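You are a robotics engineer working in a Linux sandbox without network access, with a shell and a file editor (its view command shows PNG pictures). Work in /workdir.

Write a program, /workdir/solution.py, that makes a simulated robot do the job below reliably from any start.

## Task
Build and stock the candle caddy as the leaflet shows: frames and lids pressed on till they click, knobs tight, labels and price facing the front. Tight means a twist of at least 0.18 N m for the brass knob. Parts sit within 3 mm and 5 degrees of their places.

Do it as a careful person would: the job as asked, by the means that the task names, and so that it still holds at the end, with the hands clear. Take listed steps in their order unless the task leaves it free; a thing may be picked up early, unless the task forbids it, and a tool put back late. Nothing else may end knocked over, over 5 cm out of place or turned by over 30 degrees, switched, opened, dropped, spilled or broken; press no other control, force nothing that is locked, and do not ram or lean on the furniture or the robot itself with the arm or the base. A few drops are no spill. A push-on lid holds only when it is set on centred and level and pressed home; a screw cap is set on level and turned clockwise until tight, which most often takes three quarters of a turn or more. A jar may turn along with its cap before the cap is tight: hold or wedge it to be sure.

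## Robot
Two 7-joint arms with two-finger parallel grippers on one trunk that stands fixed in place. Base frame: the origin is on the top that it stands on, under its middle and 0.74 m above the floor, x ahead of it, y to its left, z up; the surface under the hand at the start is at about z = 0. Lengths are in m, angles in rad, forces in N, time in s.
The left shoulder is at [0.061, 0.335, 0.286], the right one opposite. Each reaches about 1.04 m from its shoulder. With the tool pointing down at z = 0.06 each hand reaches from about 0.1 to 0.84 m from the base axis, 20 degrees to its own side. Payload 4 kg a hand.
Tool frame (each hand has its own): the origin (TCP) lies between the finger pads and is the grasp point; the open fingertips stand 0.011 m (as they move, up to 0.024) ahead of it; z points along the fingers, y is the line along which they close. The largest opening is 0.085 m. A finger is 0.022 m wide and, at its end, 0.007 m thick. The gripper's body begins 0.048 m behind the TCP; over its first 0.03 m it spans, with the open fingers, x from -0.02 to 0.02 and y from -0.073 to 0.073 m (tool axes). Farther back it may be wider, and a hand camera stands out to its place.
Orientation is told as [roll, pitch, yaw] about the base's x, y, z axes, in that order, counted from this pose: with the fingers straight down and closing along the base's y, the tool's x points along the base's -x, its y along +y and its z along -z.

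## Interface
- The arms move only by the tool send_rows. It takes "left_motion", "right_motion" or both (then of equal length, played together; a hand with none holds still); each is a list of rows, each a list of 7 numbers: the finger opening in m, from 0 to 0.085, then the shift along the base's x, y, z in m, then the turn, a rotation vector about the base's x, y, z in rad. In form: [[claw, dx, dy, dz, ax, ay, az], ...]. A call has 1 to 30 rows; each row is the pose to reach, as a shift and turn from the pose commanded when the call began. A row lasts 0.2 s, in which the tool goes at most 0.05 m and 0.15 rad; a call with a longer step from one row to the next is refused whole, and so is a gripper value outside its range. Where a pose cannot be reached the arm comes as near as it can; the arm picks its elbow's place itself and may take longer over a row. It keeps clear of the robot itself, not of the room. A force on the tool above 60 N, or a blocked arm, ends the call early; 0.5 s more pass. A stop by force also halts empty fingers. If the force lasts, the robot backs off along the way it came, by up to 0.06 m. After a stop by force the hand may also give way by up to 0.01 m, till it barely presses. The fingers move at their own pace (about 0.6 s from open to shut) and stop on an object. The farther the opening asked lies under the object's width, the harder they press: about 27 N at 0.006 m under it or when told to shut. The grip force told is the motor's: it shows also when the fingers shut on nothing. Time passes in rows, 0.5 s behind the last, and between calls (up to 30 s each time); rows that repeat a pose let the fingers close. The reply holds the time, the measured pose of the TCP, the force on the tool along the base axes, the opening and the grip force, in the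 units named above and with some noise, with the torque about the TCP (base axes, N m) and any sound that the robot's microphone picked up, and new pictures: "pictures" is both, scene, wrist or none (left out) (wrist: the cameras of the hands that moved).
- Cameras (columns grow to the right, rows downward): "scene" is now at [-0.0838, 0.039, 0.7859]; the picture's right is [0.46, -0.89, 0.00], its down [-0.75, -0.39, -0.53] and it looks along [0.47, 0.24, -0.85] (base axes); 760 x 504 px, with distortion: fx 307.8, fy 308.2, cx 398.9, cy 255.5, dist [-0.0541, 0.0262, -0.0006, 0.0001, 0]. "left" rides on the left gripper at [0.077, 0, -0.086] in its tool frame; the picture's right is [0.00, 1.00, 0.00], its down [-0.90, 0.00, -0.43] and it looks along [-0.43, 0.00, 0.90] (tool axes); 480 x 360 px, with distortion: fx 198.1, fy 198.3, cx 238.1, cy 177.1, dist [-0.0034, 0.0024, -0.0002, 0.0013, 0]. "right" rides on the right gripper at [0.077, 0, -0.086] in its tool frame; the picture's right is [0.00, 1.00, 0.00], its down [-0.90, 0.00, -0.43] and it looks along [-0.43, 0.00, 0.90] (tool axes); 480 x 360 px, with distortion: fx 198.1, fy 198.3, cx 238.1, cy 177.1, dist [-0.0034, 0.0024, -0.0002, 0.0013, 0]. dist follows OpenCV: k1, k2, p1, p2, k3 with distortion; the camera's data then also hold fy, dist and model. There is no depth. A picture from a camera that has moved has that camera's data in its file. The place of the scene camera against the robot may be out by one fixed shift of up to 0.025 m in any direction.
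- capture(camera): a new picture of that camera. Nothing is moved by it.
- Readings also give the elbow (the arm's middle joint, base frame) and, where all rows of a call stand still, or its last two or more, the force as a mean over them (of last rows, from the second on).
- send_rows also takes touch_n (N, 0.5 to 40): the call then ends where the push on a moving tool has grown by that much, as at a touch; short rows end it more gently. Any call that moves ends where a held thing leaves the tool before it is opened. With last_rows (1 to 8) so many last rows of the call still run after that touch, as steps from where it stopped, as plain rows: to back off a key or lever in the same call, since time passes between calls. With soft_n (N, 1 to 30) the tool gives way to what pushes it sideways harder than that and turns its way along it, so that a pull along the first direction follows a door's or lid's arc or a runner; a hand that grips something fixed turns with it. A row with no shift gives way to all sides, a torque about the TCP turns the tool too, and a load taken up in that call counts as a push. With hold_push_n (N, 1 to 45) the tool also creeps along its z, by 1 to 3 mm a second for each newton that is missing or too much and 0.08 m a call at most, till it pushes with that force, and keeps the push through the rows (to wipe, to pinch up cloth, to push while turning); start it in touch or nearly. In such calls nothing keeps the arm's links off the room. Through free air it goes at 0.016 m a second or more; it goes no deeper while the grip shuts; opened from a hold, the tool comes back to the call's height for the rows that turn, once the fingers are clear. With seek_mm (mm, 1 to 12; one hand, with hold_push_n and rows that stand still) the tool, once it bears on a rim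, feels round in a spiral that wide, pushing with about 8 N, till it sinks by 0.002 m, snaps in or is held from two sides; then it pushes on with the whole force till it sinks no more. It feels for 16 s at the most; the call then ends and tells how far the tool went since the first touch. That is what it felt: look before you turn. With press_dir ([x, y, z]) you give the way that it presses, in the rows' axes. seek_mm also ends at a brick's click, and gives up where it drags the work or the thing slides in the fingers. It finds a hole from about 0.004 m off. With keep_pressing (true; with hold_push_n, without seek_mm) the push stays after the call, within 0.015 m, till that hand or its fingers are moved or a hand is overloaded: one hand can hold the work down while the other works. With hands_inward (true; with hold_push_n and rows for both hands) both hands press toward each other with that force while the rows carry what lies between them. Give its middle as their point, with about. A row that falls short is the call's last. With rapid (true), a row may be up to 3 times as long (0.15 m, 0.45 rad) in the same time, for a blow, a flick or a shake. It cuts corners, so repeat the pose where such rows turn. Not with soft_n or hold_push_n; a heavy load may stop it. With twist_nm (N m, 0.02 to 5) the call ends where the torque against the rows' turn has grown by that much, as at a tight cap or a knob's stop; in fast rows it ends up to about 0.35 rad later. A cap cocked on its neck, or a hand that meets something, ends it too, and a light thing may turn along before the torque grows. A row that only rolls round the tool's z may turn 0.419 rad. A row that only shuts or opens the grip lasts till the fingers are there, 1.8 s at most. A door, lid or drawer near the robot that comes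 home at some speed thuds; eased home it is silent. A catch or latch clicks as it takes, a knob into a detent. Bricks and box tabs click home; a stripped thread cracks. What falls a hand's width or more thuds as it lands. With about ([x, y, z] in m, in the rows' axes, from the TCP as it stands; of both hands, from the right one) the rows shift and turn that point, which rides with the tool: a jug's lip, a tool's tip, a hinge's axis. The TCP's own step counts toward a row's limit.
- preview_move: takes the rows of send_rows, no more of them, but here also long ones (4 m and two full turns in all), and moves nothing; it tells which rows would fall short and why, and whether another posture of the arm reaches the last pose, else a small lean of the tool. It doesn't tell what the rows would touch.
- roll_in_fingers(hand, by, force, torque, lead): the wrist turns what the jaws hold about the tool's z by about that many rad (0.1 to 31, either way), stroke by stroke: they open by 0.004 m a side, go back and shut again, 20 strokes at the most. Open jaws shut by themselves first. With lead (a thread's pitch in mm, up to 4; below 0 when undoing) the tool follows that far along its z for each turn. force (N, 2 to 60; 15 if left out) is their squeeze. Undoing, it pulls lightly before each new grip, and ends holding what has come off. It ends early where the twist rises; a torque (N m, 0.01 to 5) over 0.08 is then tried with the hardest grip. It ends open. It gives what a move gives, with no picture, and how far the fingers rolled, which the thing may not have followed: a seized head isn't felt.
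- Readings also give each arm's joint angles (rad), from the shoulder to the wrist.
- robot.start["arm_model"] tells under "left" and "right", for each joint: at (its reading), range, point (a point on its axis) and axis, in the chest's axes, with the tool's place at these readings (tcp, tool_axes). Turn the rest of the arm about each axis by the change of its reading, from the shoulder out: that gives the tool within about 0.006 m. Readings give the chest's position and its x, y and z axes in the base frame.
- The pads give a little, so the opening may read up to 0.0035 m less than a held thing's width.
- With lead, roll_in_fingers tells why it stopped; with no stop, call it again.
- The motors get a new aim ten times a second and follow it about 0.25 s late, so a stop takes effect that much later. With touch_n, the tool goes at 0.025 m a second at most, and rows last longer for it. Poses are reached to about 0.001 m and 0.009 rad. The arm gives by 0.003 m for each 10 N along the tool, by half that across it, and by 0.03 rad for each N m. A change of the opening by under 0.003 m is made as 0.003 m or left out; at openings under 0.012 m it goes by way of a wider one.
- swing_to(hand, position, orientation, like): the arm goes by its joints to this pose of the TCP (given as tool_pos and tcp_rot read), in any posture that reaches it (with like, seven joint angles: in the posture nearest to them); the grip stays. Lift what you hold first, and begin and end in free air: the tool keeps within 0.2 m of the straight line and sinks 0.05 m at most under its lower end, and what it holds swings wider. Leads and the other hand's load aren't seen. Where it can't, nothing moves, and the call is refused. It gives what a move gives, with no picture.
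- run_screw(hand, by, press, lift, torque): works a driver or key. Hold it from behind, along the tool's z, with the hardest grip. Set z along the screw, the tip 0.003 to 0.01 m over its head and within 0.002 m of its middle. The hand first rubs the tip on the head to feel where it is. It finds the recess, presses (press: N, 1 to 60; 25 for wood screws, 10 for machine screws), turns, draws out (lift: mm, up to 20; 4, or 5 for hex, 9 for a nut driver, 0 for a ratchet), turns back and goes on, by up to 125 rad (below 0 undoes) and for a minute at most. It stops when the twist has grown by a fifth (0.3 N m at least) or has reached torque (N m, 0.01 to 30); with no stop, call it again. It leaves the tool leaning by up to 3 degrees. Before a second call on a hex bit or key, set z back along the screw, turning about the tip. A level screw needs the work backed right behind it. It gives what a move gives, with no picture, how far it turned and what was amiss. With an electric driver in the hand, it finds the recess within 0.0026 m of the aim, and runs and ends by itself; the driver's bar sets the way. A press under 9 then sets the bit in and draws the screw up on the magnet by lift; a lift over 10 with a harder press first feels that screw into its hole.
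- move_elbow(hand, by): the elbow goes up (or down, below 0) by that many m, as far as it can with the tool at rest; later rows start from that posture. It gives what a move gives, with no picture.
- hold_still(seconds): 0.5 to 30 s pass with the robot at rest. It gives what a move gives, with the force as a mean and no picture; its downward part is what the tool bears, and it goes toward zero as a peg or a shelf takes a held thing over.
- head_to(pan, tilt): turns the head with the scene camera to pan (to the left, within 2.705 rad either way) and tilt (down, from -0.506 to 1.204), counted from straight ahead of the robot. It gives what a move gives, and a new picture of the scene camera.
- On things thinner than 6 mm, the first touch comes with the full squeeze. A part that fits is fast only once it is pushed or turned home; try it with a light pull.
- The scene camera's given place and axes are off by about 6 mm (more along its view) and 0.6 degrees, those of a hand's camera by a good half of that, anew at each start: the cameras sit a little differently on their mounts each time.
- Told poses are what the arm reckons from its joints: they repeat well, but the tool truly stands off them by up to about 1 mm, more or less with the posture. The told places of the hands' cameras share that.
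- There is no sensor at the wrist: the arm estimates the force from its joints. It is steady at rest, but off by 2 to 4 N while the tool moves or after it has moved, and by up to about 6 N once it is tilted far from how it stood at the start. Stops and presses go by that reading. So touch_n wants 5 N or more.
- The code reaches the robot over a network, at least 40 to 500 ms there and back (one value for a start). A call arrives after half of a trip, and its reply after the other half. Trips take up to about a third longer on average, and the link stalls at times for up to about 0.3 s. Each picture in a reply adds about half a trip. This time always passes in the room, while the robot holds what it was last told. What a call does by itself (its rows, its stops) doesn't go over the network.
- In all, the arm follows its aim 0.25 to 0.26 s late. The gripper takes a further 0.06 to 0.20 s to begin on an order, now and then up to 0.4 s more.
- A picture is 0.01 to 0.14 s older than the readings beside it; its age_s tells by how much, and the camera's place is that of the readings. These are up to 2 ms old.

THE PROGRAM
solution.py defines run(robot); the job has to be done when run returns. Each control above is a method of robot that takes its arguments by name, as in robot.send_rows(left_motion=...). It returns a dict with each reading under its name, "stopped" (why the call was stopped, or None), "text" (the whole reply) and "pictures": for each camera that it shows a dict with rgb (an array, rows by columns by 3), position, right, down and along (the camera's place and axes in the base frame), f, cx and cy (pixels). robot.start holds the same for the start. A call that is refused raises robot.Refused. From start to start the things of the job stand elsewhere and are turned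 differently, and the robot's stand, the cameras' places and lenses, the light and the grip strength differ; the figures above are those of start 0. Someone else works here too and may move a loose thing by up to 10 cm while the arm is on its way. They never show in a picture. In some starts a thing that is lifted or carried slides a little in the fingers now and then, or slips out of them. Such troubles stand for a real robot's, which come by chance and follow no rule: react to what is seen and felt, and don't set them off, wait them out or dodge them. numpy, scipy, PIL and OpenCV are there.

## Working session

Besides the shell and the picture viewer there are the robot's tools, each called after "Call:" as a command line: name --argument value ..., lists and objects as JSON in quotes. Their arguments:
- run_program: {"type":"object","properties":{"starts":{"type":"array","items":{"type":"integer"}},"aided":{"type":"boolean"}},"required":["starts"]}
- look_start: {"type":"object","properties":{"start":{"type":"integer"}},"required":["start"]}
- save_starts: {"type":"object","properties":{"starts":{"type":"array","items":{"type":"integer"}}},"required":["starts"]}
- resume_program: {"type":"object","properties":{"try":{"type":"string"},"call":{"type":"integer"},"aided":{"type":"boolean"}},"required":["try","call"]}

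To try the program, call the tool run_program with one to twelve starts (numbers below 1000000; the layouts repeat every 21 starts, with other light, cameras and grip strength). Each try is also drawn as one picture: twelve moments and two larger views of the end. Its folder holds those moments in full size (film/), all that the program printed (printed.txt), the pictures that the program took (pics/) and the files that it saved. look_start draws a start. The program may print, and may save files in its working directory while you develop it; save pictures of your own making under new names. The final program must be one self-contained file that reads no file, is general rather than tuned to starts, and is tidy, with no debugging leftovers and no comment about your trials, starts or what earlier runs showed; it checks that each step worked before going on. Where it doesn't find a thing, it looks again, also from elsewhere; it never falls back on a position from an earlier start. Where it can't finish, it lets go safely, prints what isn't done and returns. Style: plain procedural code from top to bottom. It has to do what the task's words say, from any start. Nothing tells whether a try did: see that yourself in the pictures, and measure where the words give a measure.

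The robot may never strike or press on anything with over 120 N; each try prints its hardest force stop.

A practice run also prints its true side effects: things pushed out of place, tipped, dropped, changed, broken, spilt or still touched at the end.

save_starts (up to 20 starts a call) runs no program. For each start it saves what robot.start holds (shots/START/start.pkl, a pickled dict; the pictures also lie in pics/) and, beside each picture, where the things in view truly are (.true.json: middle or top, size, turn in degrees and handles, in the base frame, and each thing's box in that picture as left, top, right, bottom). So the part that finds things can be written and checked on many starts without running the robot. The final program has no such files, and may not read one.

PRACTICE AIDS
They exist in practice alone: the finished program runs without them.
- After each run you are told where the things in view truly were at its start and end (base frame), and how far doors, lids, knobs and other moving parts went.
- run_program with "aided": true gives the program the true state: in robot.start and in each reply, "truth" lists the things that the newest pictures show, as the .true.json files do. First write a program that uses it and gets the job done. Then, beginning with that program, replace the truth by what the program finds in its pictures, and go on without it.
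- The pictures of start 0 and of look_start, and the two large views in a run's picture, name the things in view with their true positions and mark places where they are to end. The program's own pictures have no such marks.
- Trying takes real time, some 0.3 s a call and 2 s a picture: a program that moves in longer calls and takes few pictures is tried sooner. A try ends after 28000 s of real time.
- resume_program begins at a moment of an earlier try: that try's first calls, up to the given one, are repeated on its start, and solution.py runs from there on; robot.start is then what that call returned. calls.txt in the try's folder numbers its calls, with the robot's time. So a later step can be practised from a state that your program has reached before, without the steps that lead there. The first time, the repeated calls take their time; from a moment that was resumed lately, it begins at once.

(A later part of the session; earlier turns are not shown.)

```bash
cd /workdir; cat src/55_look.py src/60_plan.py
```

```text
# ---------------------------------------------------------------- looking at things

ON_TABLE = {"base": 1, "tier": 1, "bar": 1, "rack": 1, "lid": 5, "stand": 1, "knob": 2,
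            "green candle": 2, "brown candle": 3}
IN_HOLDERS = {"rack": [("frame", (x, 0, 0.006)) for x in (-0.045, 0.045)], "stand": [("sign", (0, 0, 0.006))]}
STANDING = (0.008, 0.008, FIXED, FIXED, FIXED, 0.1)
LEAST_AGREEMENT = 0.55
# The ways in which a dropped part may come to rest on the table.
UPRIGHT, ON_SIDE, ON_HEAD = np.eye(3), turn(y=PI / 2), turn(y=PI)
FALLS = {"candle": (UPRIGHT, ON_SIDE), "lid": (UPRIGHT, ON_SIDE, ON_HEAD), "knob": (UPRIGHT, ON_SIDE, ON_HEAD),
         "frame": (ON_SIDE,), "sign": (turn(x=PI / 2), turn(x=-PI / 2)), "bar": (UPRIGHT, turn(x=PI / 2))}


def home_in(view, thing, spread, pivot=None):
    """Fits a thing to a view, if need be from several first guesses. Returns its pose, or None if it isn't there."""
    if pivot is None:
        pivot = thing["pose"] if lean_of(thing["pose"]) < 0.3 else middle_of(thing["kind"], thing["pose"])
    steps = [step for step in CORNERS[:, None] * np.array(spread[:3]) * [[0.5], [1.2]] for step in step]
    steps += [sign * step for step in np.diag(spread[:3]) for sign in (-1.7, -0.8, 0.8, 1.7)]
    guesses = [np.zeros(3)]
    for step in sorted(steps, key=np.linalg.norm):
        if np.linalg.norm(guesses - step, axis=1).min() > 0.0028:
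            guesses.append(step)
    results = []
    for step in guesses:
        results.append(fit([view], thing, spread, pivot, np.r_[step, 0, 0, 0]))
        if results[-1][1] > 0.93 and results[-1][2] >= 15:
            break
    pose, agreement, count = max(results, key=lambda r: r[1] * min(r[2], 30) - 100 * distance(r[0], thing["pose"]))
    return pose if agreement > LEAST_AGREEMENT and count >= 10 else None


def sight(view, thing, spread=STANDING, pivot=None):
    """Corrects a thing's pose by a view. If it isn't there, it counts as lost, or what it stands in does."""
    pose = home_in(view, thing, spread, pivot)
    if pose is None:
        thing["lost"] = not thing.get("placed")
        next(other for other in state["things"] if rests_on(thing, other) and not other["support"])["lost"] = True
        raise Mishap(f"the {thing['kind']} is not where it was")
    put(thing, pose)


def viewpoints(hand, at, away, leans):
    """Clear tool poses, all round, from which a hand's camera sees a point."""
    target = np.array([0.077, 0, -0.086]) + away * np.array([-np.sin(0.35), 0, np.cos(0.35)])
    solids, points = moving_solids(hand, state["load"]), obstacles(state["load"] and state["load"]["thing"])
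    poses = [pointing(at, heading, lean) @ frame(-target) for lean in leans for heading in around(16)]
    return [pose for pose in poses if posture(hand, pose) is not None and clearance(solids, pose, points) > 0.025]


def overviews(hand):
    """Takes views of the whole table, ring by ring, and yields all views so far after each ring."""
    views = []
    for radius, bearings in ((0.42, (1.1, 0.5, -0.1, -0.7, -1.25)), (0.27, (-1.0, -0.3, 0.4, 1.1)),
                             (0.54, (0.8, 0.2, -0.4, -1.0))):
        for bearing in bearings:
            bearing = bearing if hand == "left" else 0.7 - bearing / 2
            at = state["shoulder"][hand][:2] + radius * np.array([np.cos(bearing), np.sin(bearing)])
            travel(hand, pointing((*at, 0.4), bearing, -0.12))
            views.append(take_view(hand))
        yield views


def survey():
    """Finds all parts, and notes what else the hands have to keep clear of."""
    for views in overviews("left"):
        found = []
        for kind, count in ON_TABLE.items():
            found += [{"kind": kind, "pose": pose, "support": None} for pose in spot(views, kind, found)[:count]]
        if len(found) == sum(ON_TABLE.values()):
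            break
    else:
        raise Mishap("some parts are not to be seen")
    state["things"] = found + [{"kind": kind, "pose": holder["pose"] @ frame(at), "support": holder,
                                "holder": (holder, frame(at))}
                               for holder in found for kind, at in IN_HOLDERS.get(holder["kind"], [])]
    fence_off()


def fence_off():
    """Notes where there is surely table, and the leaflet, which leans back behind the parts beside the left arm."""
    points = np.vstack([apply(thing["pose"], SURFACES[thing["kind"]]) for thing in state["things"]])
    state["table"] = cv2.convexHull(points[:, :2].astype(np.float32))
    foot = points[points[:, 1] > 0.42, 0].min(initial=0.3) - 0.005
    leaflet = [(foot - 0.16 * share, y, 0.26 * share) for share in np.linspace(0, 1, 30) for y in np.arange(0.39, 0.86, 0.01)]
    state["fixtures"] = np.vstack([state["fixtures"], leaflet])


def calibrate(hand, base):
    """Finds how a camera truly sits on its hand, from views of the base taken all round."""
    poses = viewpoints(hand, apply(base["pose"], (0, 0, 0.025)), 0.23, (0, -0.4, 0.4))
    chosen = poses[:1]
    while 0 < len(chosen) < 7:
        chosen.append(max(poses, key=lambda pose: min(np.linalg.norm((pose - other)[:3, :3] * (1, 1, 3))
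                                                      for other in chosen)))
    views = []
    for pose in sorted(chosen, key=lambda pose: posture(hand, pose)[6]):
        travel(hand, pose)
        views.append(take_view(hand))
    places = [home_in(view, base, (0.008, 0.008, 0.004, 0.01, 0.01, 0.1)) for view in views]
    change, agreement = np.zeros(12), [0, 0]
    for reach in (2, 5, 3, 2) if sum(place is not None for place in places) >= 3 else ():
        edges = [(view, find_edges(view, expected_edges(view, SHAPES["base"], place, surroundings(view, base)), reach))
                 for view, place in zip(views, places) if place is not None]

        def misfits(c):
            return [misses(view, some, base["pose"] @ nudge(c[6:]), SWELL, view["told"] @ nudge(c[:6]))[some["found"]]
                    for view, some in edges]

        for scale in (4, 1):
            change = solve(lambda c: np.concatenate(misfits(c)), change,
                           np.r_[[0.004] * 3, [0.008] * 3, 0.01, 0.01, FIXED, FIXED, FIXED, 0.1], scale * reach / 6, 400)
        agreement = [np.mean(np.abs(misfit) < 0.8) for misfit in misfits(change)]
        views = [dict(view, camera=view["told"] @ nudge(change[:6])) for view in views]
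        places = [base["pose"] @ nudge(change[6:])] * len(views)
    if sorted(agreement)[1] < 0.7:
        base["lost"] = True
        raise Mishap(f"the {hand} camera's views of the base do not agree")
    state["mount"][hand] = nudge(change[:6])
    put(base, places[0])


def views_round(hand, at, away, leans):
    """Takes views of a point from three sides, and yields all views so far after each."""
    views, first = [], heading_of(tool(hand))
    for side in (0, 2.1, -2.1):
        poses = viewpoints(hand, at, away, leans)
        poses = [pose for pose in poses if all(abs(wrap(heading_of(pose) - heading_of(view["tool"]))) > 0.6 for view in views)]
        if poses:
            travel(hand, min(poses, key=lambda pose: abs(wrap(heading_of(pose) - first - side))))
            views.append(take_view(hand))
            yield views


def examine(hand, thing, guesses):
    """Looks closely at the first of some guesses how a thing rests. Returns the pose that the views bear out, if any."""
    kind, results = thing["kind"], []
    place = middle_of(kind, guesses[0])
    views = max(views_round(hand, place[:3, 3], 0.22, (0.3, 0)), key=len, default=[])
    for guess in (guess for guess in guesses if apart(middle_of(kind, guess), place) < 0.03):
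        middle, was = middle_of(kind, guess), thing["pose"]
        for yaw in around(1 if abs(guess[2, 2]) > 0.95 else 12 if is_round(kind) else 2):
            thing["pose"] = middle @ frame(axes=turn(z=yaw)) @ inverse(middle) @ guess
            results += [fit(views, thing, (0.008, 0.008, FIXED, FIXED, FIXED, 0.2), middle, np.r_[step, 0, 0, 0, 0])
                        for step in 0.004 * np.array([(0, 0), (1, 0), (-1, 0), (0, 1), (0, -1)])]
        thing["pose"] = was
    pose, agreement, count = max(results, key=lambda result: result[1] ** 2 * result[2] ** 0.5)
    return pose if agreement > 0.7 and count >= 25 else None


def search(hand, thing):
    """Finds a thing again that has been moved or dropped: first from close by, then from all over the table."""
    kind, was, tried = thing["kind"], thing["pose"], []
    known = [other for other in state["things"] if not rests_on(other, thing)]
    for views in chain(views_round(hand, (*middle_of(kind, was)[:2, 3], 0), 0.42, (0, -0.3)), overviews(hand)):
        pose = home_in(views[-1], thing, STANDING)
        if family(kind) not in FALLS:
            places = [place @ frame(axes=turn(z=flip)) for place in spot(views, kind, known)[:1]
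                      for flip in around(1 if kind == "base" else 2)]
            if pose is None:
                pose = min(places, key=lambda place: np.linalg.norm(turn_between(place, was)), default=None)
        else:
            for view in views:
                view.setdefault("known", [(SHAPES[other["kind"]], other["pose"]) for other in known])
            seen = [sighting for axes in FALLS[family(kind)] for sighting in sightings(views, kind, axes)[:3]]
            guesses = [pose] * (pose is not None) + [guess for score, guess in sorted(seen, key=lambda s: -s[0])
                                                     if score > 0.25 and colour_fits(views, kind, guess)]
            pose = None
            for first, guess in enumerate(guesses):
                if pose is None and all(apart(middle_of(kind, guess), other) > 0.02 for other in tried):
                    tried.append(middle_of(kind, guess))
                    pose = examine(hand, thing, guesses[first:])
        if pose is not None:
            put(thing, pose)
            thing.update(lost=False, front=False, support=thing["support"] if distance(pose, was) < 0.005 else None)
            return
    raise Mishap(f"the {kind} is nowhere to be seen")


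def colours_at(view, thing, points, normals):
    """The colours at a 2-d array of points on a thing, and how squarely the view shows each."""
    world, eye = apply(thing["pose"], points), view["camera"][:3, 3]
    pixels = project(view, world)
    depth = cast(view, [(SHAPES[thing["kind"]], thing["pose"])] + surroundings(view, thing), pixels)[1]
    shown = in_picture(view, pixels, 2) & (depth > np.linalg.norm(world - eye, axis=2) - 0.003)
    facing = (unit(eye - world) * (normals @ thing["pose"][:3, :3].T)).sum(2)
    return sample(view["rgb"], pixels) + 0.02, np.clip(facing - 0.15, 0, 1) * shown


def read_label(views, candle):
    """Turns a candle's pose so that its label faces -y. Returns whether the leaf on the label was measured."""
    angles, heights = np.meshgrid(around(180), np.r_[0.013, 0.016, 0.057, 0.059, np.linspace(0.035, 0.049, 8)])
    normals = np.dstack([np.sin(angles), -np.cos(angles), np.zeros_like(angles)])
    paper = 0                          # above zero where the label's height is lighter than the glass over and under it
    for view in views:
        colours, weights = colours_at(view, candle, 0.0235 * normals + heights[..., None] * (0, 0, 1), normals)
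        lighter = np.log(colours[4:, :, 0].mean(0) / colours[:4, :, 0].mean(0))
        paper = paper + np.clip((lighter - 0.13) / 0.08, -1, 1) * np.minimum(weights[2:].min(0), 0.1)
    off = np.abs(wrap(angles[0][:, None] - angles[0]))
    direction = angles[0, np.argmax((paper * (np.clip(8 * (0.82 - off), 0, 1) + 0.05 * np.cos(off))).sum(1))]
    redness, shown = np.log(colours[4:, :, 0] / colours[4:, :, 1]).mean(0), weights[2:].min(0) > 0
    measured = False
    for _ in range(3):
        off = wrap(angles[0] - direction)
        leaf, flanks = np.abs(off) < 0.4, (np.abs(np.abs(off) - 0.53) < 0.13) & shown
        if not flanks.any() or not shown[np.abs(off) < 0.3].all() or np.median(paper[flanks]) <= 0:
            break
        excess = np.maximum(redness - np.median(redness[flanks]) - 0.04, 0) * leaf
        measured = excess.max() > 0.08
        if measured:
            direction += (excess * off).sum() / excess.sum()
    candle["pose"] = candle["pose"] @ frame(axes=turn(z=direction))
    return measured


def read_price(views, sign):
    """Turns the sign's pose so that its slate face is at -y. Returns whether a face was seen."""
    x, z = np.meshgrid(np.linspace(-0.025, 0.025, 15), np.linspace(0.016, 0.03, 6))
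    for side in SIDES:
        normals = np.dstack([0 * x, side + 0 * x, 0 * x])
        colours, weights = colours_at(views[-1], sign, np.dstack([x, 0.002 * side + 0 * x, z]), normals)
        if (weights > 0.1).mean() > 0.5:
            red, _, blue = np.median(colours[weights > 0.1], axis=0)
            if (red / blue < 1.35) != (side < 0):
                sign["pose"] = sign["pose"] @ frame(axes=turn(z=PI))
            return True
    return False


def find_front(hand, thing):
    """Looks at a candle or the sign from its likeliest front till that is known. Returns whether it is."""
    read = read_price if thing["kind"] == "sign" else read_label
    poses, views = viewpoints(hand, apply(thing["pose"], (0, 0, 0.035)), 0.21, (0.2, -0.1, -0.4)), []
    while poses and len(views) < 5:
        pose = min(poses, key=lambda pose: abs(wrap(heading_of(pose) - yaw_of(thing["pose"]) + PI / 2))
                   - 0.6 * (pose[:2, 2] @ -pose[:2, 0]))
        poses = [other for other in poses if abs(wrap(heading_of(other) - heading_of(pose))) > 0.3]
        travel(hand, pose)
        views.append(take_view(hand))
        sight(views[-1], thing)
        if read(views, thing):
            return True
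    return False

# ---------------------------------------------------------------- choosing hand and grip

# How a kind of part is handled:
#   spots       points between the pads, the best first; lowest: the height down to which the fingers reach
#   middle      the height at which it is held when it has fallen over
#   width       between the pads; heading: the camera's side; leans: of the hand, the best first
#   directions  in how many the grip can be turned round the part; even: whether the part fits in each of them
#   lift        from this far above, the part is looked at and taken; hover: the same for its seat
#   entry       this far above its seat the part first meets it; depth: once below this, it is in
Handling = namedtuple("Handling", "spots lowest middle width heading leans directions even lift hover entry depth")
LEANS = (0, -0.2, 0.2, -0.4, 0.4, -0.6, 0.6)
HANDLING = {
    "candle": Handling([(0, 0, 0.046)], 0.031, 0.038, 0.047, -PI / 2, LEANS, 24, False, 0.06, 0.04, 0.008, 0.004),
    "lid": Handling([(0, 0, 0.012)], 0.0045, 0.0115, 0.0485, 0, LEANS[:5], 16, True, 0.07, 0.035, 0.006, 0.0034),
    "frame": Handling([(0, 0, 0.2)], 0.186, 0.14, 0.016, 0, LEANS[:5], 2, True, 0.085, 0.05, 0.024, 0.012),
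    "tier": Handling([(0, 0, 0.023)], 0.006, 0.012, 0.0595, 0, LEANS[:5], 2, True, 0.13, 0.16, 0.135, 0.01),
    "bar": Handling([(x, 0, 0.009) for x in (0.05, 0.085, -0.11, 0.12)], 0.002, 0.008, 0.022, 0, LEANS, 2, True,
                    0.08, 0.06, 0.028, 0.008),
    "knob": Handling([(0, 0, 0.012)], 0.0045, 0.011, 0.0255, 0, LEANS[:1], 16, True, 0.07, 0.035, 0.0065, 0.003),
    "sign": Handling([(0, -0.004, 0.021)], 0.0125, 0.015, 0.06, -PI / 2, (0.3, 0.2, 0.4, 0.55), 1, False,
                     0.07, 0.045, 0.01, 0.005),
    "stand": Handling([(0, 0, 0.011)], 0.005, 0.009, 0.04, 0, LEANS[:5], 2, False, 0.07, 0.05, 0.002, 0.003)}
SPARE = 0.016                          # the fingers open this much wider than what they take
SKIM = 0.001                           # the fingertips stay this far over the table


def handling_of(thing):
    return HANDLING[family(thing["kind"])]


def grips_for(thing, goal):
    """Tool poses in a part's frame with which it can be taken and set at goal: (effort, the grip in each direction)."""
    how = handling_of(thing)
    tipped = max(lean_of(thing["pose"]), lean_of(goal)) > 0.3
    spots, leans = ([(0, 0, how.middle)], np.linspace(-2.5, 2.5, 36)) if tipped else (how.spots, how.leans)
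    spins = [frame(axes=turn(z=direction)) for direction in around(max(how.directions, 2 * tipped))]
    for (rank, point), lean in product(enumerate(spots), leans):
        grips = [spin @ pointing(point, how.heading, lean) for spin in spins]
        if tipped:
            ends = [min((pose @ grip for grip in grips), key=lambda end: end[2, 2]) for pose in (thing["pose"], goal)]
            effort = 4 + 4 * max(end[2, 2] for end in ends)
            past = min(0.008, *((end[2, 3] - SKIM - 0.011 * abs(end[2, 0])) / max(-end[2, 2], 0.1) for end in ends))
        else:
            effort = rank + 2 * abs(lean - leans[0])
            past = (point[2] - how.lowest - 0.011 * abs(np.sin(lean))) / np.cos(lean)
        if effort < 2.05 or not tipped:
            yield effort, [grip @ frame((0, 0, past - tip_of(how.width))) for grip in grips]


def strain(hand, pose, lift, solids, points):
    """How awkward it is for a hand to come down to a pose from lift above it; infinite if it can't."""
    low, high = (posture(hand, above(pose, height)) for height in (0, lift))
    if low is None or high is None or abs(pose[2, 1]) > 0.2 or over_table(solids, pose) < SKIM / 2:
        return np.inf
    room = min(clearance(solids, above(pose, height), points) for height in (0, lift / 2, lift))
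    folds = np.array([low[3], high[3]])
    return (np.inf if room < 0.0005 else 0) + 120 * max(0, 0.01 - room) + 2 * max(0, abs(low[6]) - 2.3) \
        + 4 * np.maximum(0, np.maximum(0.75 - folds, folds - 2.35)).max()


def plan(thing, goal):
    """The easiest way to bring a thing to goal: hand, grip, the turn it gets there, and the effort. Or None."""
    how, points = handling_of(thing), obstacles(thing)
    solids = hand_solids(how.width + SPARE)
    round_about = [points[np.linalg.norm(points[:, :2] - pose[:2, 3], axis=1) < 0.32] for pose in (thing["pose"], goal)]
    whim = np.random.default_rng(state["mishaps"])     # after mishaps, other ways get their turn
    best = {"effort": np.inf}
    for hand in HANDS:
        for effort, grips in grips_for(thing, goal):
            effort += 0.8 * (hand in state["parked"]) + 0.4 * (hand == "right")
            luck = whim.uniform(0, 0.3 * state["mishaps"], len(grips))
            if effort >= best["effort"]:
                continue
            take, leave = (np.array([strain(hand, pose @ grip, lift, solids, some) for grip in grips])
                           for pose, lift, some in zip((thing["pose"], goal), (how.lift, how.hover), round_about))
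            if thing.get("front"):
                take += np.minimum(np.abs(wrap(around(len(grips)))), 1) ** 2 * 1.5     # keep the label in view
            first, second = (np.array([(0 if angles is None else angles[6]) for angles in (
                posture(hand, pose @ grip) for grip in grips)]) for pose in (thing["pose"], goal))
            take += luck + 0.15 * np.abs(first - reading(hand, "joint angles")[6])
            totals = effort + take[:, None] + leave + 0.1 * np.abs(first[:, None] - second)
            totals[~(how.even | np.eye(len(grips), dtype=bool))] = np.inf
            i, j = np.unravel_index(totals.argmin(), totals.shape)
            if totals[i, j] < best["effort"] and route(
                    hand, above(thing["pose"] @ grips[i], how.lift), above(goal @ grips[j], how.hover),
                    {"thing": thing, "held": inverse(grips[i]), "width": how.width}):
                best = {"effort": totals[i, j], "hand": hand, "grip": grips[i], "spin": grips[j] @ inverse(grips[i])}
    return best if "hand" in best else None


def effort_of(thing, goal):
    way = plan(thing, goal)
    return way["effort"] if way else np.inf


def room_beside(pose):
    """How far a place lies from the line between the caddy's frames."""
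    x, y, _ = np.abs(apply(inverse(state["base"]["pose"]), pose[:3, 3]))
    return np.hypot(max(0, x - POST_X), y)


def free_places(thing, axes):
    """Free poses on the table for a thing with its axes turned so, those in easiest reach of both arms first."""
    points, box, rest = obstacles(thing), [BOUNDS[thing["kind"]]], resting(thing["kind"], axes)
    places = [place for place in GRID[::8, ::8].reshape(-1, 2) if room_beside(upright(*place, 0, 0)) > 0.125
              and cv2.pointPolygonTest(state["table"], tuple(place.tolist()), True) > 0.02]
    places.sort(key=lambda at: sum((np.linalg.norm(at - shoulder[:2]) - 0.45) ** 2 for shoulder in state["shoulder"].values()))
    for count, place in enumerate(places):
        poses = (upright(*place, 0, yaw) @ rest for yaw in around(12) * 5 + count)
        yield from islice((pose for pose in poses if clearance(box, pose, points) > 0.025), 2)


def stopover(mover, thing, goals):
    """A place to which mover can be taken so that thing, which is it or stands in it, can go on to one of the goals."""
    start, best = mover["pose"], (np.inf, None)
    for count, place in enumerate(free_places(mover, start[:3, :3])):
        effort = effort_of(mover, place)
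        if effort < best[0]:
            put(mover, place)
            effort += min(effort_of(thing, goal) for goal in goals)
            put(mover, start)
            best = min(best, (effort, place), key=lambda choice: choice[0])
        if count >= (16 if best[1] is not None else 80):
            break
    if best[1] is None:
        raise Mishap(f"no hand can bring the {thing['kind']} to its place")
    return best[1]
```

```bash
cd /workdir; cat src/70_handle.py src/80_steps.py src/90_run.py; cat dev/log.py; cat dev/sub.py
```

```text
# ---------------------------------------------------------------- taking and setting down

NEARBY = (0.002, 0.002, FIXED, FIXED, FIXED, 0.01)
PERCHED = (0.002, 0.002, 0.003, 0.02, 0.02, 0.01)
IN_FINGERS = (0.0007, 0.0005, 0.005, 0.015, 0.04, 0.01)     # a load slides down, or swings between the pads
LONG = ("tier", "bar")                 # in the hand, these hide the caddy
PROBES = [(0, 0, 0)] * 2 + [(r * np.cos(a), r * np.sin(a), 0) for r in (0.0012, 0.0022) for a in around(4) + 350 * r]


def place_of(support, seat):
    return support["pose"] @ seat if support else seat


def fetch(thing, goal):
    """Takes a thing up with a grip in which it can be set down at goal."""
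    how, hand = handling_of(thing), None
    opening = min(OPEN, how.width + SPARE)
    for looks in range(4):
        way = plan(thing, goal)
        if way is None or looks == 3:
            raise Mishap(f"the {thing['kind']} cannot be taken as it stands")
        grasp = thing["pose"] @ way["grip"]
        if hand == way["hand"] and np.linalg.norm(turn_between(tool(hand), grasp)) < 0.45:
            break
        hand = way["hand"]
        travel(hand, above(grasp, how.lift), opening)
        view = take_view(hand)
        for other in state["things"]:
            if other is not thing and not other["support"] and apart(other["pose"], thing["pose"]) < 0.11:
                pose = home_in(view, other, STANDING)
                put(other, other["pose"] if pose is None else pose)
        sight(view, thing)
    if lower(hand, grasp, touch_n=TOUCH) and distance(tool(hand), grasp) > 0.003:
        rise(hand, above(grasp, how.lift)[2, 3] - tool(hand)[2, 3])
        raise Mishap(f"something is in the way at the {thing['kind']}")
    settle(hand, grasp, 0.001)
    width = set_gap(hand, 0)
    pose = home_in(take_view(hand), thing, NEARBY) if abs(width - how.width) < 0.003 else None
    if pose is None:
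        set_gap(hand, opening)
        rise(hand, how.lift)
        raise Mishap(f"the fingers have missed the {thing['kind']}")
    state["load"] = {"thing": thing, "hand": hand, "held": inverse(tool(hand)) @ pose, "width": width, "tries": 0,
                     "spin": way["spin"], "grip": inverse(pose) @ tool(hand),
                     "from": (thing["support"], inverse(place_of(thing["support"], np.eye(4))) @ pose)}
    thing["support"] = None
    rise(hand, how.lift)


def check_load(view):
    """Measures how the load sits in the fingers now."""
    load = state["load"]
    thing, here = load["thing"], view["tool"]
    pose = home_in(view, thing, IN_FINGERS, pointing(here[:3, 3], heading_of(here)))
    if pose is None:
        raise Mishap(f"the {thing['kind']} has shifted in the fingers")
    put(thing, pose)
    if family(thing["kind"]) == "candle":
        if not read_label([view], thing):
            thing["pose"] = pose
    load["held"] = inverse(here) @ thing["pose"]


def set_down(support, seat):
    """Lowers the load into its seat on a support, or onto the table, and keeps hold of it."""
    load = state["load"]
    hand, how, seat = load["hand"], handling_of(load["thing"]), seat @ load["spin"]
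    travel(hand, above(place_of(support, seat) @ inverse(load["held"]), how.hover))
    for probe in PROBES:
        view = take_view(hand)
        check_load(view)
        if support and load["thing"]["kind"] not in LONG:
            sight(view, support, NEARBY, place_of(support, seat))
        goal = place_of(support, seat @ frame(probe)) @ inverse(load["held"])
        over = above(goal, how.entry + 0.004)
        landed = lower(hand, over, touch_n=TOUCH)
        if not landed:
            settle(hand, over, 0.0006, load["held"][:3, 3])
            near = above(state["aim"][hand], -how.entry)
            landed = follow(hand, line(state["aim"][hand], near, 0.02) + line(near, above(near, -0.013), 0.00105),
                            touch_n=TOUCH)
        if landed and tool(hand)[2, 3] - goal[2, 3] < how.depth:
            return seat
        rise(hand, goal[2, 3] + how.hover - tool(hand)[2, 3])
    raise Mishap(f"the {load['thing']['kind']} does not go into its place")


def let_go(support, seat):
    """Opens the fingers on a load that stands in its seat, and takes the hand up."""
    load, state["load"] = state["load"], None
    thing, how = load["thing"], handling_of(load["thing"])
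    put(thing, place_of(support, seat))
    thing.update(support=support, hand=load["hand"], grip=inverse(thing["pose"]) @ tool(load["hand"]))
    set_gap(load["hand"], min(OPEN, how.width + SPARE))
    rise(load["hand"], how.lift)


def put_back():
    """Returns the load to where it was taken from; by feel, if it sits too askew to be measured."""
    load = state["load"]
    hand, (support, seat), load["spin"] = load["hand"], load["from"], np.eye(4)
    if load["tries"] < 3 and holding():
        set_down(support, seat)
    else:
        grasp = place_of(support, seat) @ load["grip"]
        load.update(tries=3, width=float(reading(hand, "finger_gap")), held=above(inverse(load["grip"]), 0.04))
        travel(hand, above(grasp, handling_of(load["thing"]).lift + 0.02))
        settle(hand, state["aim"][hand], 0.0006)
        glide(hand, above(grasp, -0.003), 0.003, touch_n=TOUCH)
        load["thing"]["lost"] = True
    let_go(support, seat)


def recover():
    """Sorts out what a mishap has left: a load that is gone or will not go in, and things that are lost."""
    load = state["load"]
    if load and reading(load["hand"], "finger_gap") < 0.003:
        state["load"], thing, (support, seat) = None, load["thing"], load["from"]
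        fell_back = apart(thing["pose"], place_of(support, seat)) < 0.02
        put(thing, place_of(support, seat) if fell_back else upright(*thing["pose"][:2, 3], 0, yaw_of(thing["pose"])))
        thing.update(lost=True, support=support if fell_back else None)
        rise(load["hand"], 0.05)
    elif load:
        load["tries"] += 1
        if load["tries"] > 1 or not holding():
            put_back()
    for thing in state["things"]:
        if thing.get("lost"):
            search(state["load"]["hand"] if state["load"] else "left", thing)


def persist(action, *arguments):
    """Does something, and begins it anew after a mishap."""
    for state["mishaps"] in range(12):
        try:
            recover()
            return action(*arguments)
        except Mishap as mishap:
            print(f"Trying again: {mishap}")
            last = mishap
    raise last

# ---------------------------------------------------------------- the steps of the leaflet

# Name, kind of part, what it goes on, and where on that.
STEPS = [("left lower candle", "brown candle", "base", (-0.085, 0, 0.0117)),
         ("middle lower candle", "green candle", "base", (0, 0, 0.0117)),
         ("right lower candle", "brown candle", "base", (0.085, 0, 0.0117)),
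         ("left lower lid", "lid", "left lower candle", (0, 0, 0.0565)),
         ("middle lower lid", "lid", "middle lower candle", (0, 0, 0.0565)),
         ("right lower lid", "lid", "right lower candle", (0, 0, 0.0565)),
         ("left frame", "frame", "base", (-POST_X, 0, 0.012)),
         ("right frame", "frame", "base", (POST_X, 0, 0.012)),
         ("upper tier", "tier", "base", (0, 0, 0.1277)),
         ("left upper candle", "green candle", "upper tier", (-0.05, 0, 0.003)),
         ("right upper candle", "brown candle", "upper tier", (0.05, 0, 0.003)),
         ("left upper lid", "lid", "left upper candle", (0, 0, 0.0565)),
         ("right upper lid", "lid", "right upper candle", (0, 0, 0.0565)),
         ("handle bar", "bar", "base", (0, 0, 0.2345)),
         ("left knob", "knob", "left frame", (0, 0, 0.2441)),
         ("right knob", "knob", "right frame", (0, 0, 0.2441)),
         ("price sign", "sign", "base", (0, -0.0576, 0.008))]
THREAD = 0.0056                        # a knob runs this far down its stud


def press_home(hand, forces):
    """Pushes straight down, harder and harder, till a click has been heard. Returns whether it was."""
    for force in forces:
        if "snap" not in state["heard"]:
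            follow(hand, [state["aim"][hand]] * 10, hold_push_n=force, press_dir=[0, 0, -1])
    return "snap" in state["heard"]


def press_lid(hand, lid):
    """Presses on the middle of a lid with the shut fingertips."""
    axes = state["aim"][hand][:3, :3]
    edge = np.array([-0.011 * np.sign(axes[2, 0].round(1)), 0, tip_of(0)])
    set_gap(hand, 0)
    lower(hand, frame(apply(lid["pose"], (0, 0, 0.022)) - axes @ edge, axes), touch_n=TOUCH)
    lid["fast"] = lid["placed"] = press_home(hand, (24, 36))
    rise(hand, 0.05)
    if not lid["fast"]:
        raise Mishap("the lid does not click")


def face_front(lid):
    """Looks whether a candle has turned while its lid went on, and turns it back by the lid."""
    hand, candle, how = lid["hand"], lid["support"], HANDLING["lid"]
    for _ in range(3):
        if not find_front(hand, candle):
            raise Mishap("the candle's label is not to be seen")
        off = turn_between(candle["pose"], candle["support"]["pose"] @ candle["seat"])[2]
        if abs(off) < 0.035:
            return
        grasp = lid["pose"] @ lid["grip"]
        travel(hand, above(grasp, how.lift), how.width + SPARE)
        lower(hand, grasp, touch_n=TOUCH)
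        set_gap(hand, 0)
        aim, middle = state["aim"][hand], frame(lid["pose"][:3, 3])
        glide(hand, middle @ frame(axes=turn(z=off)) @ inverse(middle) @ aim)
        put(candle, candle["pose"] @ frame(axes=turn(z=off)))
        set_gap(hand, how.width + SPARE)
        rise(hand, how.lift)
    raise Mishap("the candle's label does not face the front")


def roll(hand, knob, by, torque):
    """Turns a knob on its stud, clockwise by above zero. Returns whether the twist has risen to torque."""
    reply = call("roll_in_fingers", hand=hand, by=by, force=20, lead=np.sign(by) * 1.0, torque=torque)
    state["aim"][hand], state["gap"][hand] = tool(hand), float(reading(hand, "finger_gap"))
    knob["turned"] += np.sign(by) * abs(reply["fingers rolled"])
    return "twist" in str(reply["stopped"])


def screw_on(hand, knob):
    """Runs a knob down its stud till it is tight; one that jams on the way is undone again."""
    loose = knob["pose"] @ knob["grip"]
    lower(hand, loose, touch_n=TOUCH)
    for _ in range(6):
        tight = roll(hand, knob, 16, 0.25)
        sunk = loose[2, 3] - tool(hand)[2, 3]
        glide(hand, frame(loose[:3, 3] - (0, 0, min(sunk, THREAD)), tool(hand)[:3, :3]))
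        if tight:
            break
    knob["fast"] = knob["placed"] = tight and knob["turned"] > 22 and roll(hand, knob, 2, 0.32)
    if knob["fast"]:
        put(knob, above(knob["pose"], -THREAD))
    elif tight:
        roll(hand, knob, -min(31, knob["turned"] + 3), 0.32)
    set_gap(hand, HANDLING["knob"].width + SPARE)
    rise(hand, HANDLING["knob"].lift)
    if not knob["fast"]:
        raise Mishap("the knob does not come tight")


def carry(thing, seat, support=None):
    """Takes a thing to another place on the table, or into a holder."""
    if not state["load"]:
        fetch(thing, place_of(support, seat))
    let_go(support, set_down(support, seat))


def stand_up(thing, support, seat):
    """Turns a part that has fallen over a quarter turn towards upright, or else on the table so that it can be."""
    if "holder" in thing:
        holder, place = thing["holder"]
        goals = [(place, holder), (place @ frame(axes=turn(z=PI)), holder), (seat, support)]
    else:
        axes = UPRIGHT if lean_of(thing["pose"]) < 2.3 else ON_SIDE
        goals = [(place, None) for place in islice(free_places(thing, axes), 24)]
    efforts = [effort_of(thing, place_of(holder, place)) for place, holder in goals]
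    if min(efforts, default=np.inf) < np.inf:
        carry(thing, *goals[np.argmin(efforts)])
    else:
        carry(thing, stopover(thing, thing, [place_of(holder, place) for place, holder in goals[:8]]))
    search(thing["hand"], thing)


def take_up(thing, support, seat):
    """Gets a part into a hand that can set it in its seat, if need be by way of other places on the table."""
    for _ in range(4):
        if lean_of(thing["pose"]) > 0.3:
            stand_up(thing, support, seat)
    if lean_of(thing["pose"]) > 0.3:
        raise Mishap(f"the {thing['kind']} does not stay upright")
    if (thing["kind"] == "sign" or family(thing["kind"]) == "candle") and not thing.get("front"):
        thing["front"] = find_front("left", thing)
    goal = support["pose"] @ seat
    if plan(thing, goal) is None:
        mover = thing["support"] if thing["support"] and thing["support"]["kind"] == "stand" else thing
        if mover is not thing:
            mover.setdefault("home", mover["pose"])
        carry(mover, stopover(mover, thing, [goal]))
    fetch(thing, goal)


def make_room():
    """Takes the bar aside if it lies so close that no hand would fit between it and the upper tier."""
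    bar = next(thing for thing in state["things"] if thing["kind"] == "bar")
    if room_beside(bar["pose"]) < 0.108 or state["load"]:
        seat = next(frame(at) for _, kind, _, at in STEPS if kind == "bar")
        carry(bar, stopover(bar, bar, [state["base"]["pose"] @ seat]))


def look_ahead(thing, support, seat):
    """Looks at a support with the empty hand, from where that will hold a part over its seat."""
    way = plan(thing, support["pose"] @ seat)
    if way:
        travel(way["hand"], above(support["pose"] @ seat @ way["spin"] @ way["grip"], handling_of(thing).hover), OPEN)
        sight(take_view(way["hand"]), support)


def bring(thing, support, seat):
    """Takes a part to its seat and leaves it there; a frame is pressed home first, a knob started on its thread."""
    if state["load"] and state["load"]["thing"] is not thing:
        put_back()
    if not state["load"]:
        if thing["kind"] in LONG:
            look_ahead(thing, support, seat)
        take_up(thing, support, seat)
    hand, state["heard"] = state["load"]["hand"], ""
    seat = set_down(support, seat)
    if thing["kind"] == "frame" and not press_home(hand, (24, 36)):
        rise(hand, HANDLING["frame"].hover)
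        raise Mishap("the frame does not click")
    if thing["kind"] == "knob":
        thing["turned"] = 0
        roll(hand, thing, 3, 0.25)
    thing.update(seat=seat, placed=True, fast=thing["kind"] in ("frame", "lid") and "snap" in state["heard"])
    let_go(support, seat)


def inspect(thing):
    """Looks whether a part sits right; if not, it counts as loose again."""
    hand, how, goal = thing["hand"], handling_of(thing), thing["support"]["pose"] @ thing["seat"]
    over = above(thing["pose"] @ thing["grip"], how.lift)
    if distance(tool(hand), over) > 0.025:
        travel(hand, over, min(OPEN, how.width + SPARE))
    view = take_view(hand)
    pose, thing["placed"] = home_in(view, thing, PERCHED if thing["kind"] in LONG else NEARBY), False
    if pose is None:
        thing["lost"] = True
        raise Mishap(f"the {thing['kind']} has not stayed in its place")
    put(thing, pose)
    if family(thing["kind"]) == "candle" and not (read_label([view], thing) or find_front(hand, thing)):
        raise Mishap("the candle's label is not to be seen")
    pose = thing["pose"]
    if apart(pose, goal) > 0.0028 or distance(pose, goal) > 0.005 or np.linalg.norm(turn_between(pose, goal)) > 0.05:
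        raise Mishap(f"the {thing['kind']} does not sit right")
    put(thing, upright(*pose[:2, 3], goal[2, 3], yaw_of(pose)))
    thing["placed"] = True


def install(thing, support, seat):
    """Brings a part to its seat, looks whether it sits right and makes it fast there."""
    if not thing.get("placed"):
        bring(thing, support, seat)
    if not thing["fast"]:
        inspect(thing)
        if thing["kind"] == "lid":
            press_lid(thing["hand"], thing)
        if thing["kind"] == "knob":
            screw_on(thing["hand"], thing)
    if thing["kind"] == "lid":
        face_front(thing)


def easiest(kind, goal, used):
    """The unused part of a kind that is easiest to bring to goal."""
    spare = [thing for thing in state["things"] if thing["kind"] == kind and not any(thing is part for part in used)]
    return spare[0] if len(spare) == 1 else min(
        spare, key=lambda thing: effort_of(thing, goal) + 3 * apart(thing["pose"], goal))


def begin(robot):
    """Notes what is known before the robot has looked round."""
    start = robot.start
    state.update(robot=robot, readings=dict(start), things=[], load=None, heard="", parked=set(), mishaps=0)
    state["shoulder"] = {hand: np.array([0.06, side * 0.33, 0.286]) for hand, side in zip(HANDS, (1, -1))}
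    state["aim"] = {hand: tool(hand) for hand in HANDS}
    state["gap"] = {hand: OPEN for hand in HANDS}
    state["mount"] = {hand: np.eye(4) for hand in HANDS}
    state["fixtures"] = surface_points([disc(x, y, (0, 0.36), 0.05, "unknown") for x, y, _ in state["shoulder"].values()]
                                       + [disc(-0.03, 0, (0, 0.7), 0.06, "unknown")], 0.015)


def withdraw():
    """Sets down whatever is still held, and takes both hands clear."""
    load = state["load"]
    for last_resort in (False, True):
        try:
            if state["load"] and holding():
                if last_resort:
                    glide(load["hand"], above(tool(load["hand"]), -load["thing"]["pose"][2, 3] - 0.01), touch_n=TOUCH)
                    let_go(None, load["thing"]["pose"])
                else:
                    put_back()
        except Mishap as mishap:
            print(f"While letting go: {mishap}")
    state["load"] = None
    for hand in HANDS:
        try:
            park(hand)
        except Mishap as mishap:
            print(f"While taking the {hand} hand clear: {mishap}")


def run(robot):
    begin(robot)
    done = {}
    try:
        persist(survey)
        done["base"] = state["base"] = next(thing for thing in state["things"] if thing["kind"] == "base")
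        for hand in HANDS[::-1]:
            persist(calibrate, hand, done["base"])
        for name, kind, support, at in STEPS:
            if kind == "tier":
                persist(make_room)
            part = easiest(kind, done[support]["pose"] @ frame(at), done.values())
            persist(install, part, done[support], frame(at))
            done[name] = part
        for thing in state["things"]:
            if "home" in thing:
                persist(carry, thing, thing["home"])
        print("The caddy is built and stocked.")
    except Mishap as mishap:
        print(f"Stopped: {mishap}. Not done: {', '.join(step[0] for step in STEPS if step[0] not in done) or 'tidying up'}.")
    withdraw()


# ---- development logging
import time as _time, pickle as _pickle, traceback as _tb, os as _os, sys as _sys
np.set_printoptions(precision=4,suppress=True,linewidth=200)
_log=open('log.txt','w'); _G=globals(); _S={'calls':0,'truth':[],'last':{},'t0':_time.time(),'depth':0}
_NAMES={'caddy base':'base','upper tier':'tier','wooden handle bar':'bar','small brown candle':'brown candle','small green candle':'green candle','chalk price sign':'sign','end frame':'frame','brass knob':'knob','small candle lid':'lid'}
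def _L(*a): print(*a,file=_log,flush=True)
def _pp(P): return f"{(1000*P[:3,3]).round(1)} {np.degrees(Rotation.from_matrix(P[:3,:3]).as_euler('xyz')).round(1)}"
def _wrapf(name):
    def deco(f):
        inner=_G[name]; _G[name]=lambda *a,**k: f(inner,*a,**k)
    return deco
_minit=Mishap.__init__
def _mi(self,*a):
    _minit(self,*a); _L('!!! MISHAP',a,'call',_S['calls'],' < '.join(f.name for f in _tb.extract_stack()[::-1] if f.name[0] not in '_<')[:120])
Mishap.__init__=_mi
@_wrapf('call')
def _call(inner,control,**k):
    _S['calls']+=1; r=inner(control,**k)
    if 'truth' in r and r.get('pictures'): _S['truth']=r['truth']['things'] if isinstance(r['truth'],dict) else r['truth']
    if control in('capture','hold_still') and not r.get('heard'): return r
    h=k.get('hand') or ('right' if 'right_motion' in k else 'left'); rows=k.get(h+'_motion',[]); s=state['readings']
    opts={a:b for a,b in k.items() if a not in(h+'_motion','hand','position','orientation','like','press_dir')}
    _L(f"  #{_S['calls']} t{s['t']:.0f} {h[0]} {control if control!='send_rows' else len(rows)} {opts or ''} p{(1000*tool(h)[:3,3]).round(1)} F{np.round(s[h+'_wrist_force'],0)} gap{1000*s[h+'_finger_gap']:.1f} sw{1000*(np.array(s[h+'_elbow'])-state['shoulder'][h])@unit(np.cross(apply(tool(h),(0,0,-0.31))-state['shoulder'][h],(0,0,1))):.0f} q7 {s[h+'_joint angles'][6]:.2f}",
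       *( ['STOP',r['stopped'].split('): ')[-1][:45]] if r.get('stopped') else []),*(['HEARD',r['heard']] if r.get('heard') else []))
    odd=[l for l in r['text'].split('\n') if l.split(':')[0] not in _S['known'] and 'mean force' not in l and 'joints allow' not in l and 'stopped' not in l and l.strip()]
    if odd: _L('     TEXT',str(odd)[:400])
    return r
def _true(thing,pose):
    c=apply(pose,{'base':(0,-0.007,0)}.get(thing['kind'],(0,0,0)))
    T=[t for t in _S['truth'] if _NAMES.get(t['name'])==thing['kind']]
    if not T: return ''
    t=min(T,key=lambda t:np.hypot(t['centre'][0]-c[0],t['centre'][1]-c[1])+abs(t['foot_top_z'][0]-c[2]))
    dy=np.degrees(wrap(yaw_of(pose)-np.radians(t['yaw'])))
    if thing['kind'] in('frame','tier','bar'): dy=(dy+90)%180-90
    if thing['kind'] in('lid','knob'): dy=0
    return f"ERR {1000*(c[0]-t['centre'][0]):.1f} {1000*(c[1]-t['centre'][1]):.1f} {1000*(c[2]-t['foot_top_z'][0]):.1f} yaw {dy:.1f} tilt {t['tilt']}"
@_wrapf('take_view')
def _tv(inner,hand):
    v=inner(hand); v['call']=_S['calls']; v['hand']=hand
    _S.setdefault('views',[]).append(dict(call=v['call'],hand=hand,tool=v['tool'],gap=v['gap'],camera=v['camera'],truth=_S['truth'],things=[(t['kind'],t['pose']) for t in state['things']],load=state['load'] and [t is state['load']['thing'] for t in state['things']].index(True)))
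    return v
@_wrapf('fit')
def _fit(inner,*a,**k):
    r=inner(*a,**k); _S.setdefault('fits',[]).append(r); return r
@_wrapf('home_in')
def _hi(inner,view,thing,spread,pivot=None):
    _S['fits']=[]; P=inner(view,thing,spread,pivot); F=_S['fits']; Q=thing['pose']; b=max(F,key=lambda r:r[1]*min(r[2],30)-100*distance(r[0],Q))
    A=(Q if pivot is None else pivot)[:3,:3].T
    _S.setdefault('hi',[]).append(dict(call=view.get('call'),index=[t is thing for t in state['things']].index(True),start=Q,spread=spread,pivot=pivot,result=P,things=[(t['kind'],t['pose']) for t in state['things']],full=_pickle.loads(_pickle.dumps(state['things']))))
    _L(f"    fit@{view.get('call')} {thing['kind']} {'HELD ' if spread is IN_FINGERS else ''}{'NONE ' if P is None else ''}q{b[1]:.2f} n{b[2]} x{len(F)} moved {(1000*A@(b[0][:3,3]-Q[:3,3])).round(1)} {(1000*A@turn_between(Q,b[0])).round(0)} at {(1000*b[0][:3,3]).round(1)}",_true(thing,b[0]))
    return P
for _n in('read_label','read_price'):
    @_wrapf(_n)
    def _rl(inner,views,thing):
        Q=thing['pose']; r=inner(views,thing); _L(f"    front@{views[-1].get('call')} {r} turned {np.degrees(turn_between(Q,thing['pose'])[2]):.1f} off camera {np.degrees(wrap(heading_of(views[-1]['tool'])-yaw_of(thing['pose'])+PI/2)):.0f}",_true(thing,thing['pose'])); return r
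@_wrapf('plan')
def _plan(inner,thing,goal):
    t=_time.time(); r=inner(thing,goal)
    _L(f"    plan {thing['kind']} {thing['pose'][:2,3].round(3)}",r and f"{r['hand']} e{r['effort']:.2f} head {np.degrees(heading_of(r['grip'])):.0f} lean {np.arccos(min(1,-r['grip'][2,2])):.1f}",f'{_time.time()-t:.1f}s'); return r
@_wrapf('calibrate')
def _cal(inner,hand,base):
    inner(hand,base); _L('  mount',hand,_pp(state['mount'][hand]),'base',_pp(base['pose']),_true(base,base['pose']))
@_wrapf('survey')
def _sv(inner):
    inner()
    for t in state['things']: _L('   ',t['kind'],_pp(t['pose']))
@_wrapf('persist')
def _per(inner,action,*a):
    if action is _G['install']:
        _L(f"== install {a[0]['kind']} call {_S['calls']} t{state['readings']['t']:.0f} real {_time.time()-_S['t0']:.0f} cpu {_time.process_time():.0f}")
    return inner(action,*a)
@_wrapf('examine')
def _ex(inner,hand,thing,guesses):
    _S['fits']=[]; _L(' - examine',thing['kind'],len(guesses),_pp(guesses[0])); t=_time.time(); P=inner(hand,thing,guesses)
    _S.setdefault('hi',[]).append(dict(call=_S['calls'],index=[t is thing for t in state['things']].index(True),guesses=guesses,result=P,full=_pickle.loads(_pickle.dumps(state['things']))))
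    best={}
    for r in _S['fits']:
        k=(round(lean_of(r[0])/PI*2),round(r[0][2,1]) if thing['kind']=='sign' else 0)
        if k not in best or r[1]**2*r[2]**.5>best[k][1]**2*best[k][2]**.5: best[k]=r
    _L(f"    examined@{_S['calls']}",' | '.join(f"{k} q{r[1]:.2f} n{r[2]}" for k,r in best.items()),'->',None if P is None else _pp(P),f'{_time.time()-t:.0f}s')
    if P is not None:
        m=middle_of(thing['kind'],P); T=[t for t in _S['truth'] if _NAMES.get(t['name'])==thing['kind']]
        if T: t=min(T,key=lambda t:np.linalg.norm(m[:3,3]-t['centre'])); _L('    TRUE middle err',(1000*(m[:3,3]-t['centre'])).round(1),'tilt',t['tilt'],'yaw',t['yaw'])
    return P
for _n in('stand_up','face_front','fetch','set_down','let_go','search','stopover','put_back','press_lid','screw_on','inspect','look_ahead','find_front','withdraw'):
    def _mk(n):
        @_wrapf(n)
        def _w(inner,*a):
            _L(' -',n); return inner(*a)
    _mk(_n)
@_wrapf('easiest')
def _ea(inner,kind,goal,used):
    used=list(used); _os.makedirs('states',exist_ok=True)
    _pickle.dump(({k:v for k,v in state.items() if k not in('robot','readings')},used),open(f"states/{_S['calls']}.pkl",'wb'))
    return inner(kind,goal,used)
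@_wrapf('run')
def _run(inner,robot):
    _S['known']=set(robot.start)|{'taken','heard'}
    try: (_G.get('_experiment') or inner)(robot)
    finally:
        _pickle.dump((_S.get('views'),_S.get('hi')),open('views.pkl','wb'))
        _L(f"END calls {_S['calls']} t{state['readings']['t']:.0f} real {_time.time()-_S['t0']:.0f} cpu {_time.process_time():.0f}")
def sub(f,a,b,n=1):
    import glob
    f=glob.glob('/workdir/src/'+f+'*')[0] if '/' not in f else f
    s=open(f).read(); assert s.count(a)>=1,(f,a); open(f,'w').write(s.replace(a,b,n))
def between(f,a,b,new):
    import glob
    f=glob.glob('/workdir/src/'+f+'*')[0] if '/' not in f else f
    s=open(f).read(); i=s.index(a); j=s.index(b,i) if b else len(s); open(f,'w').write(s[:i]+new+s[j:])
```

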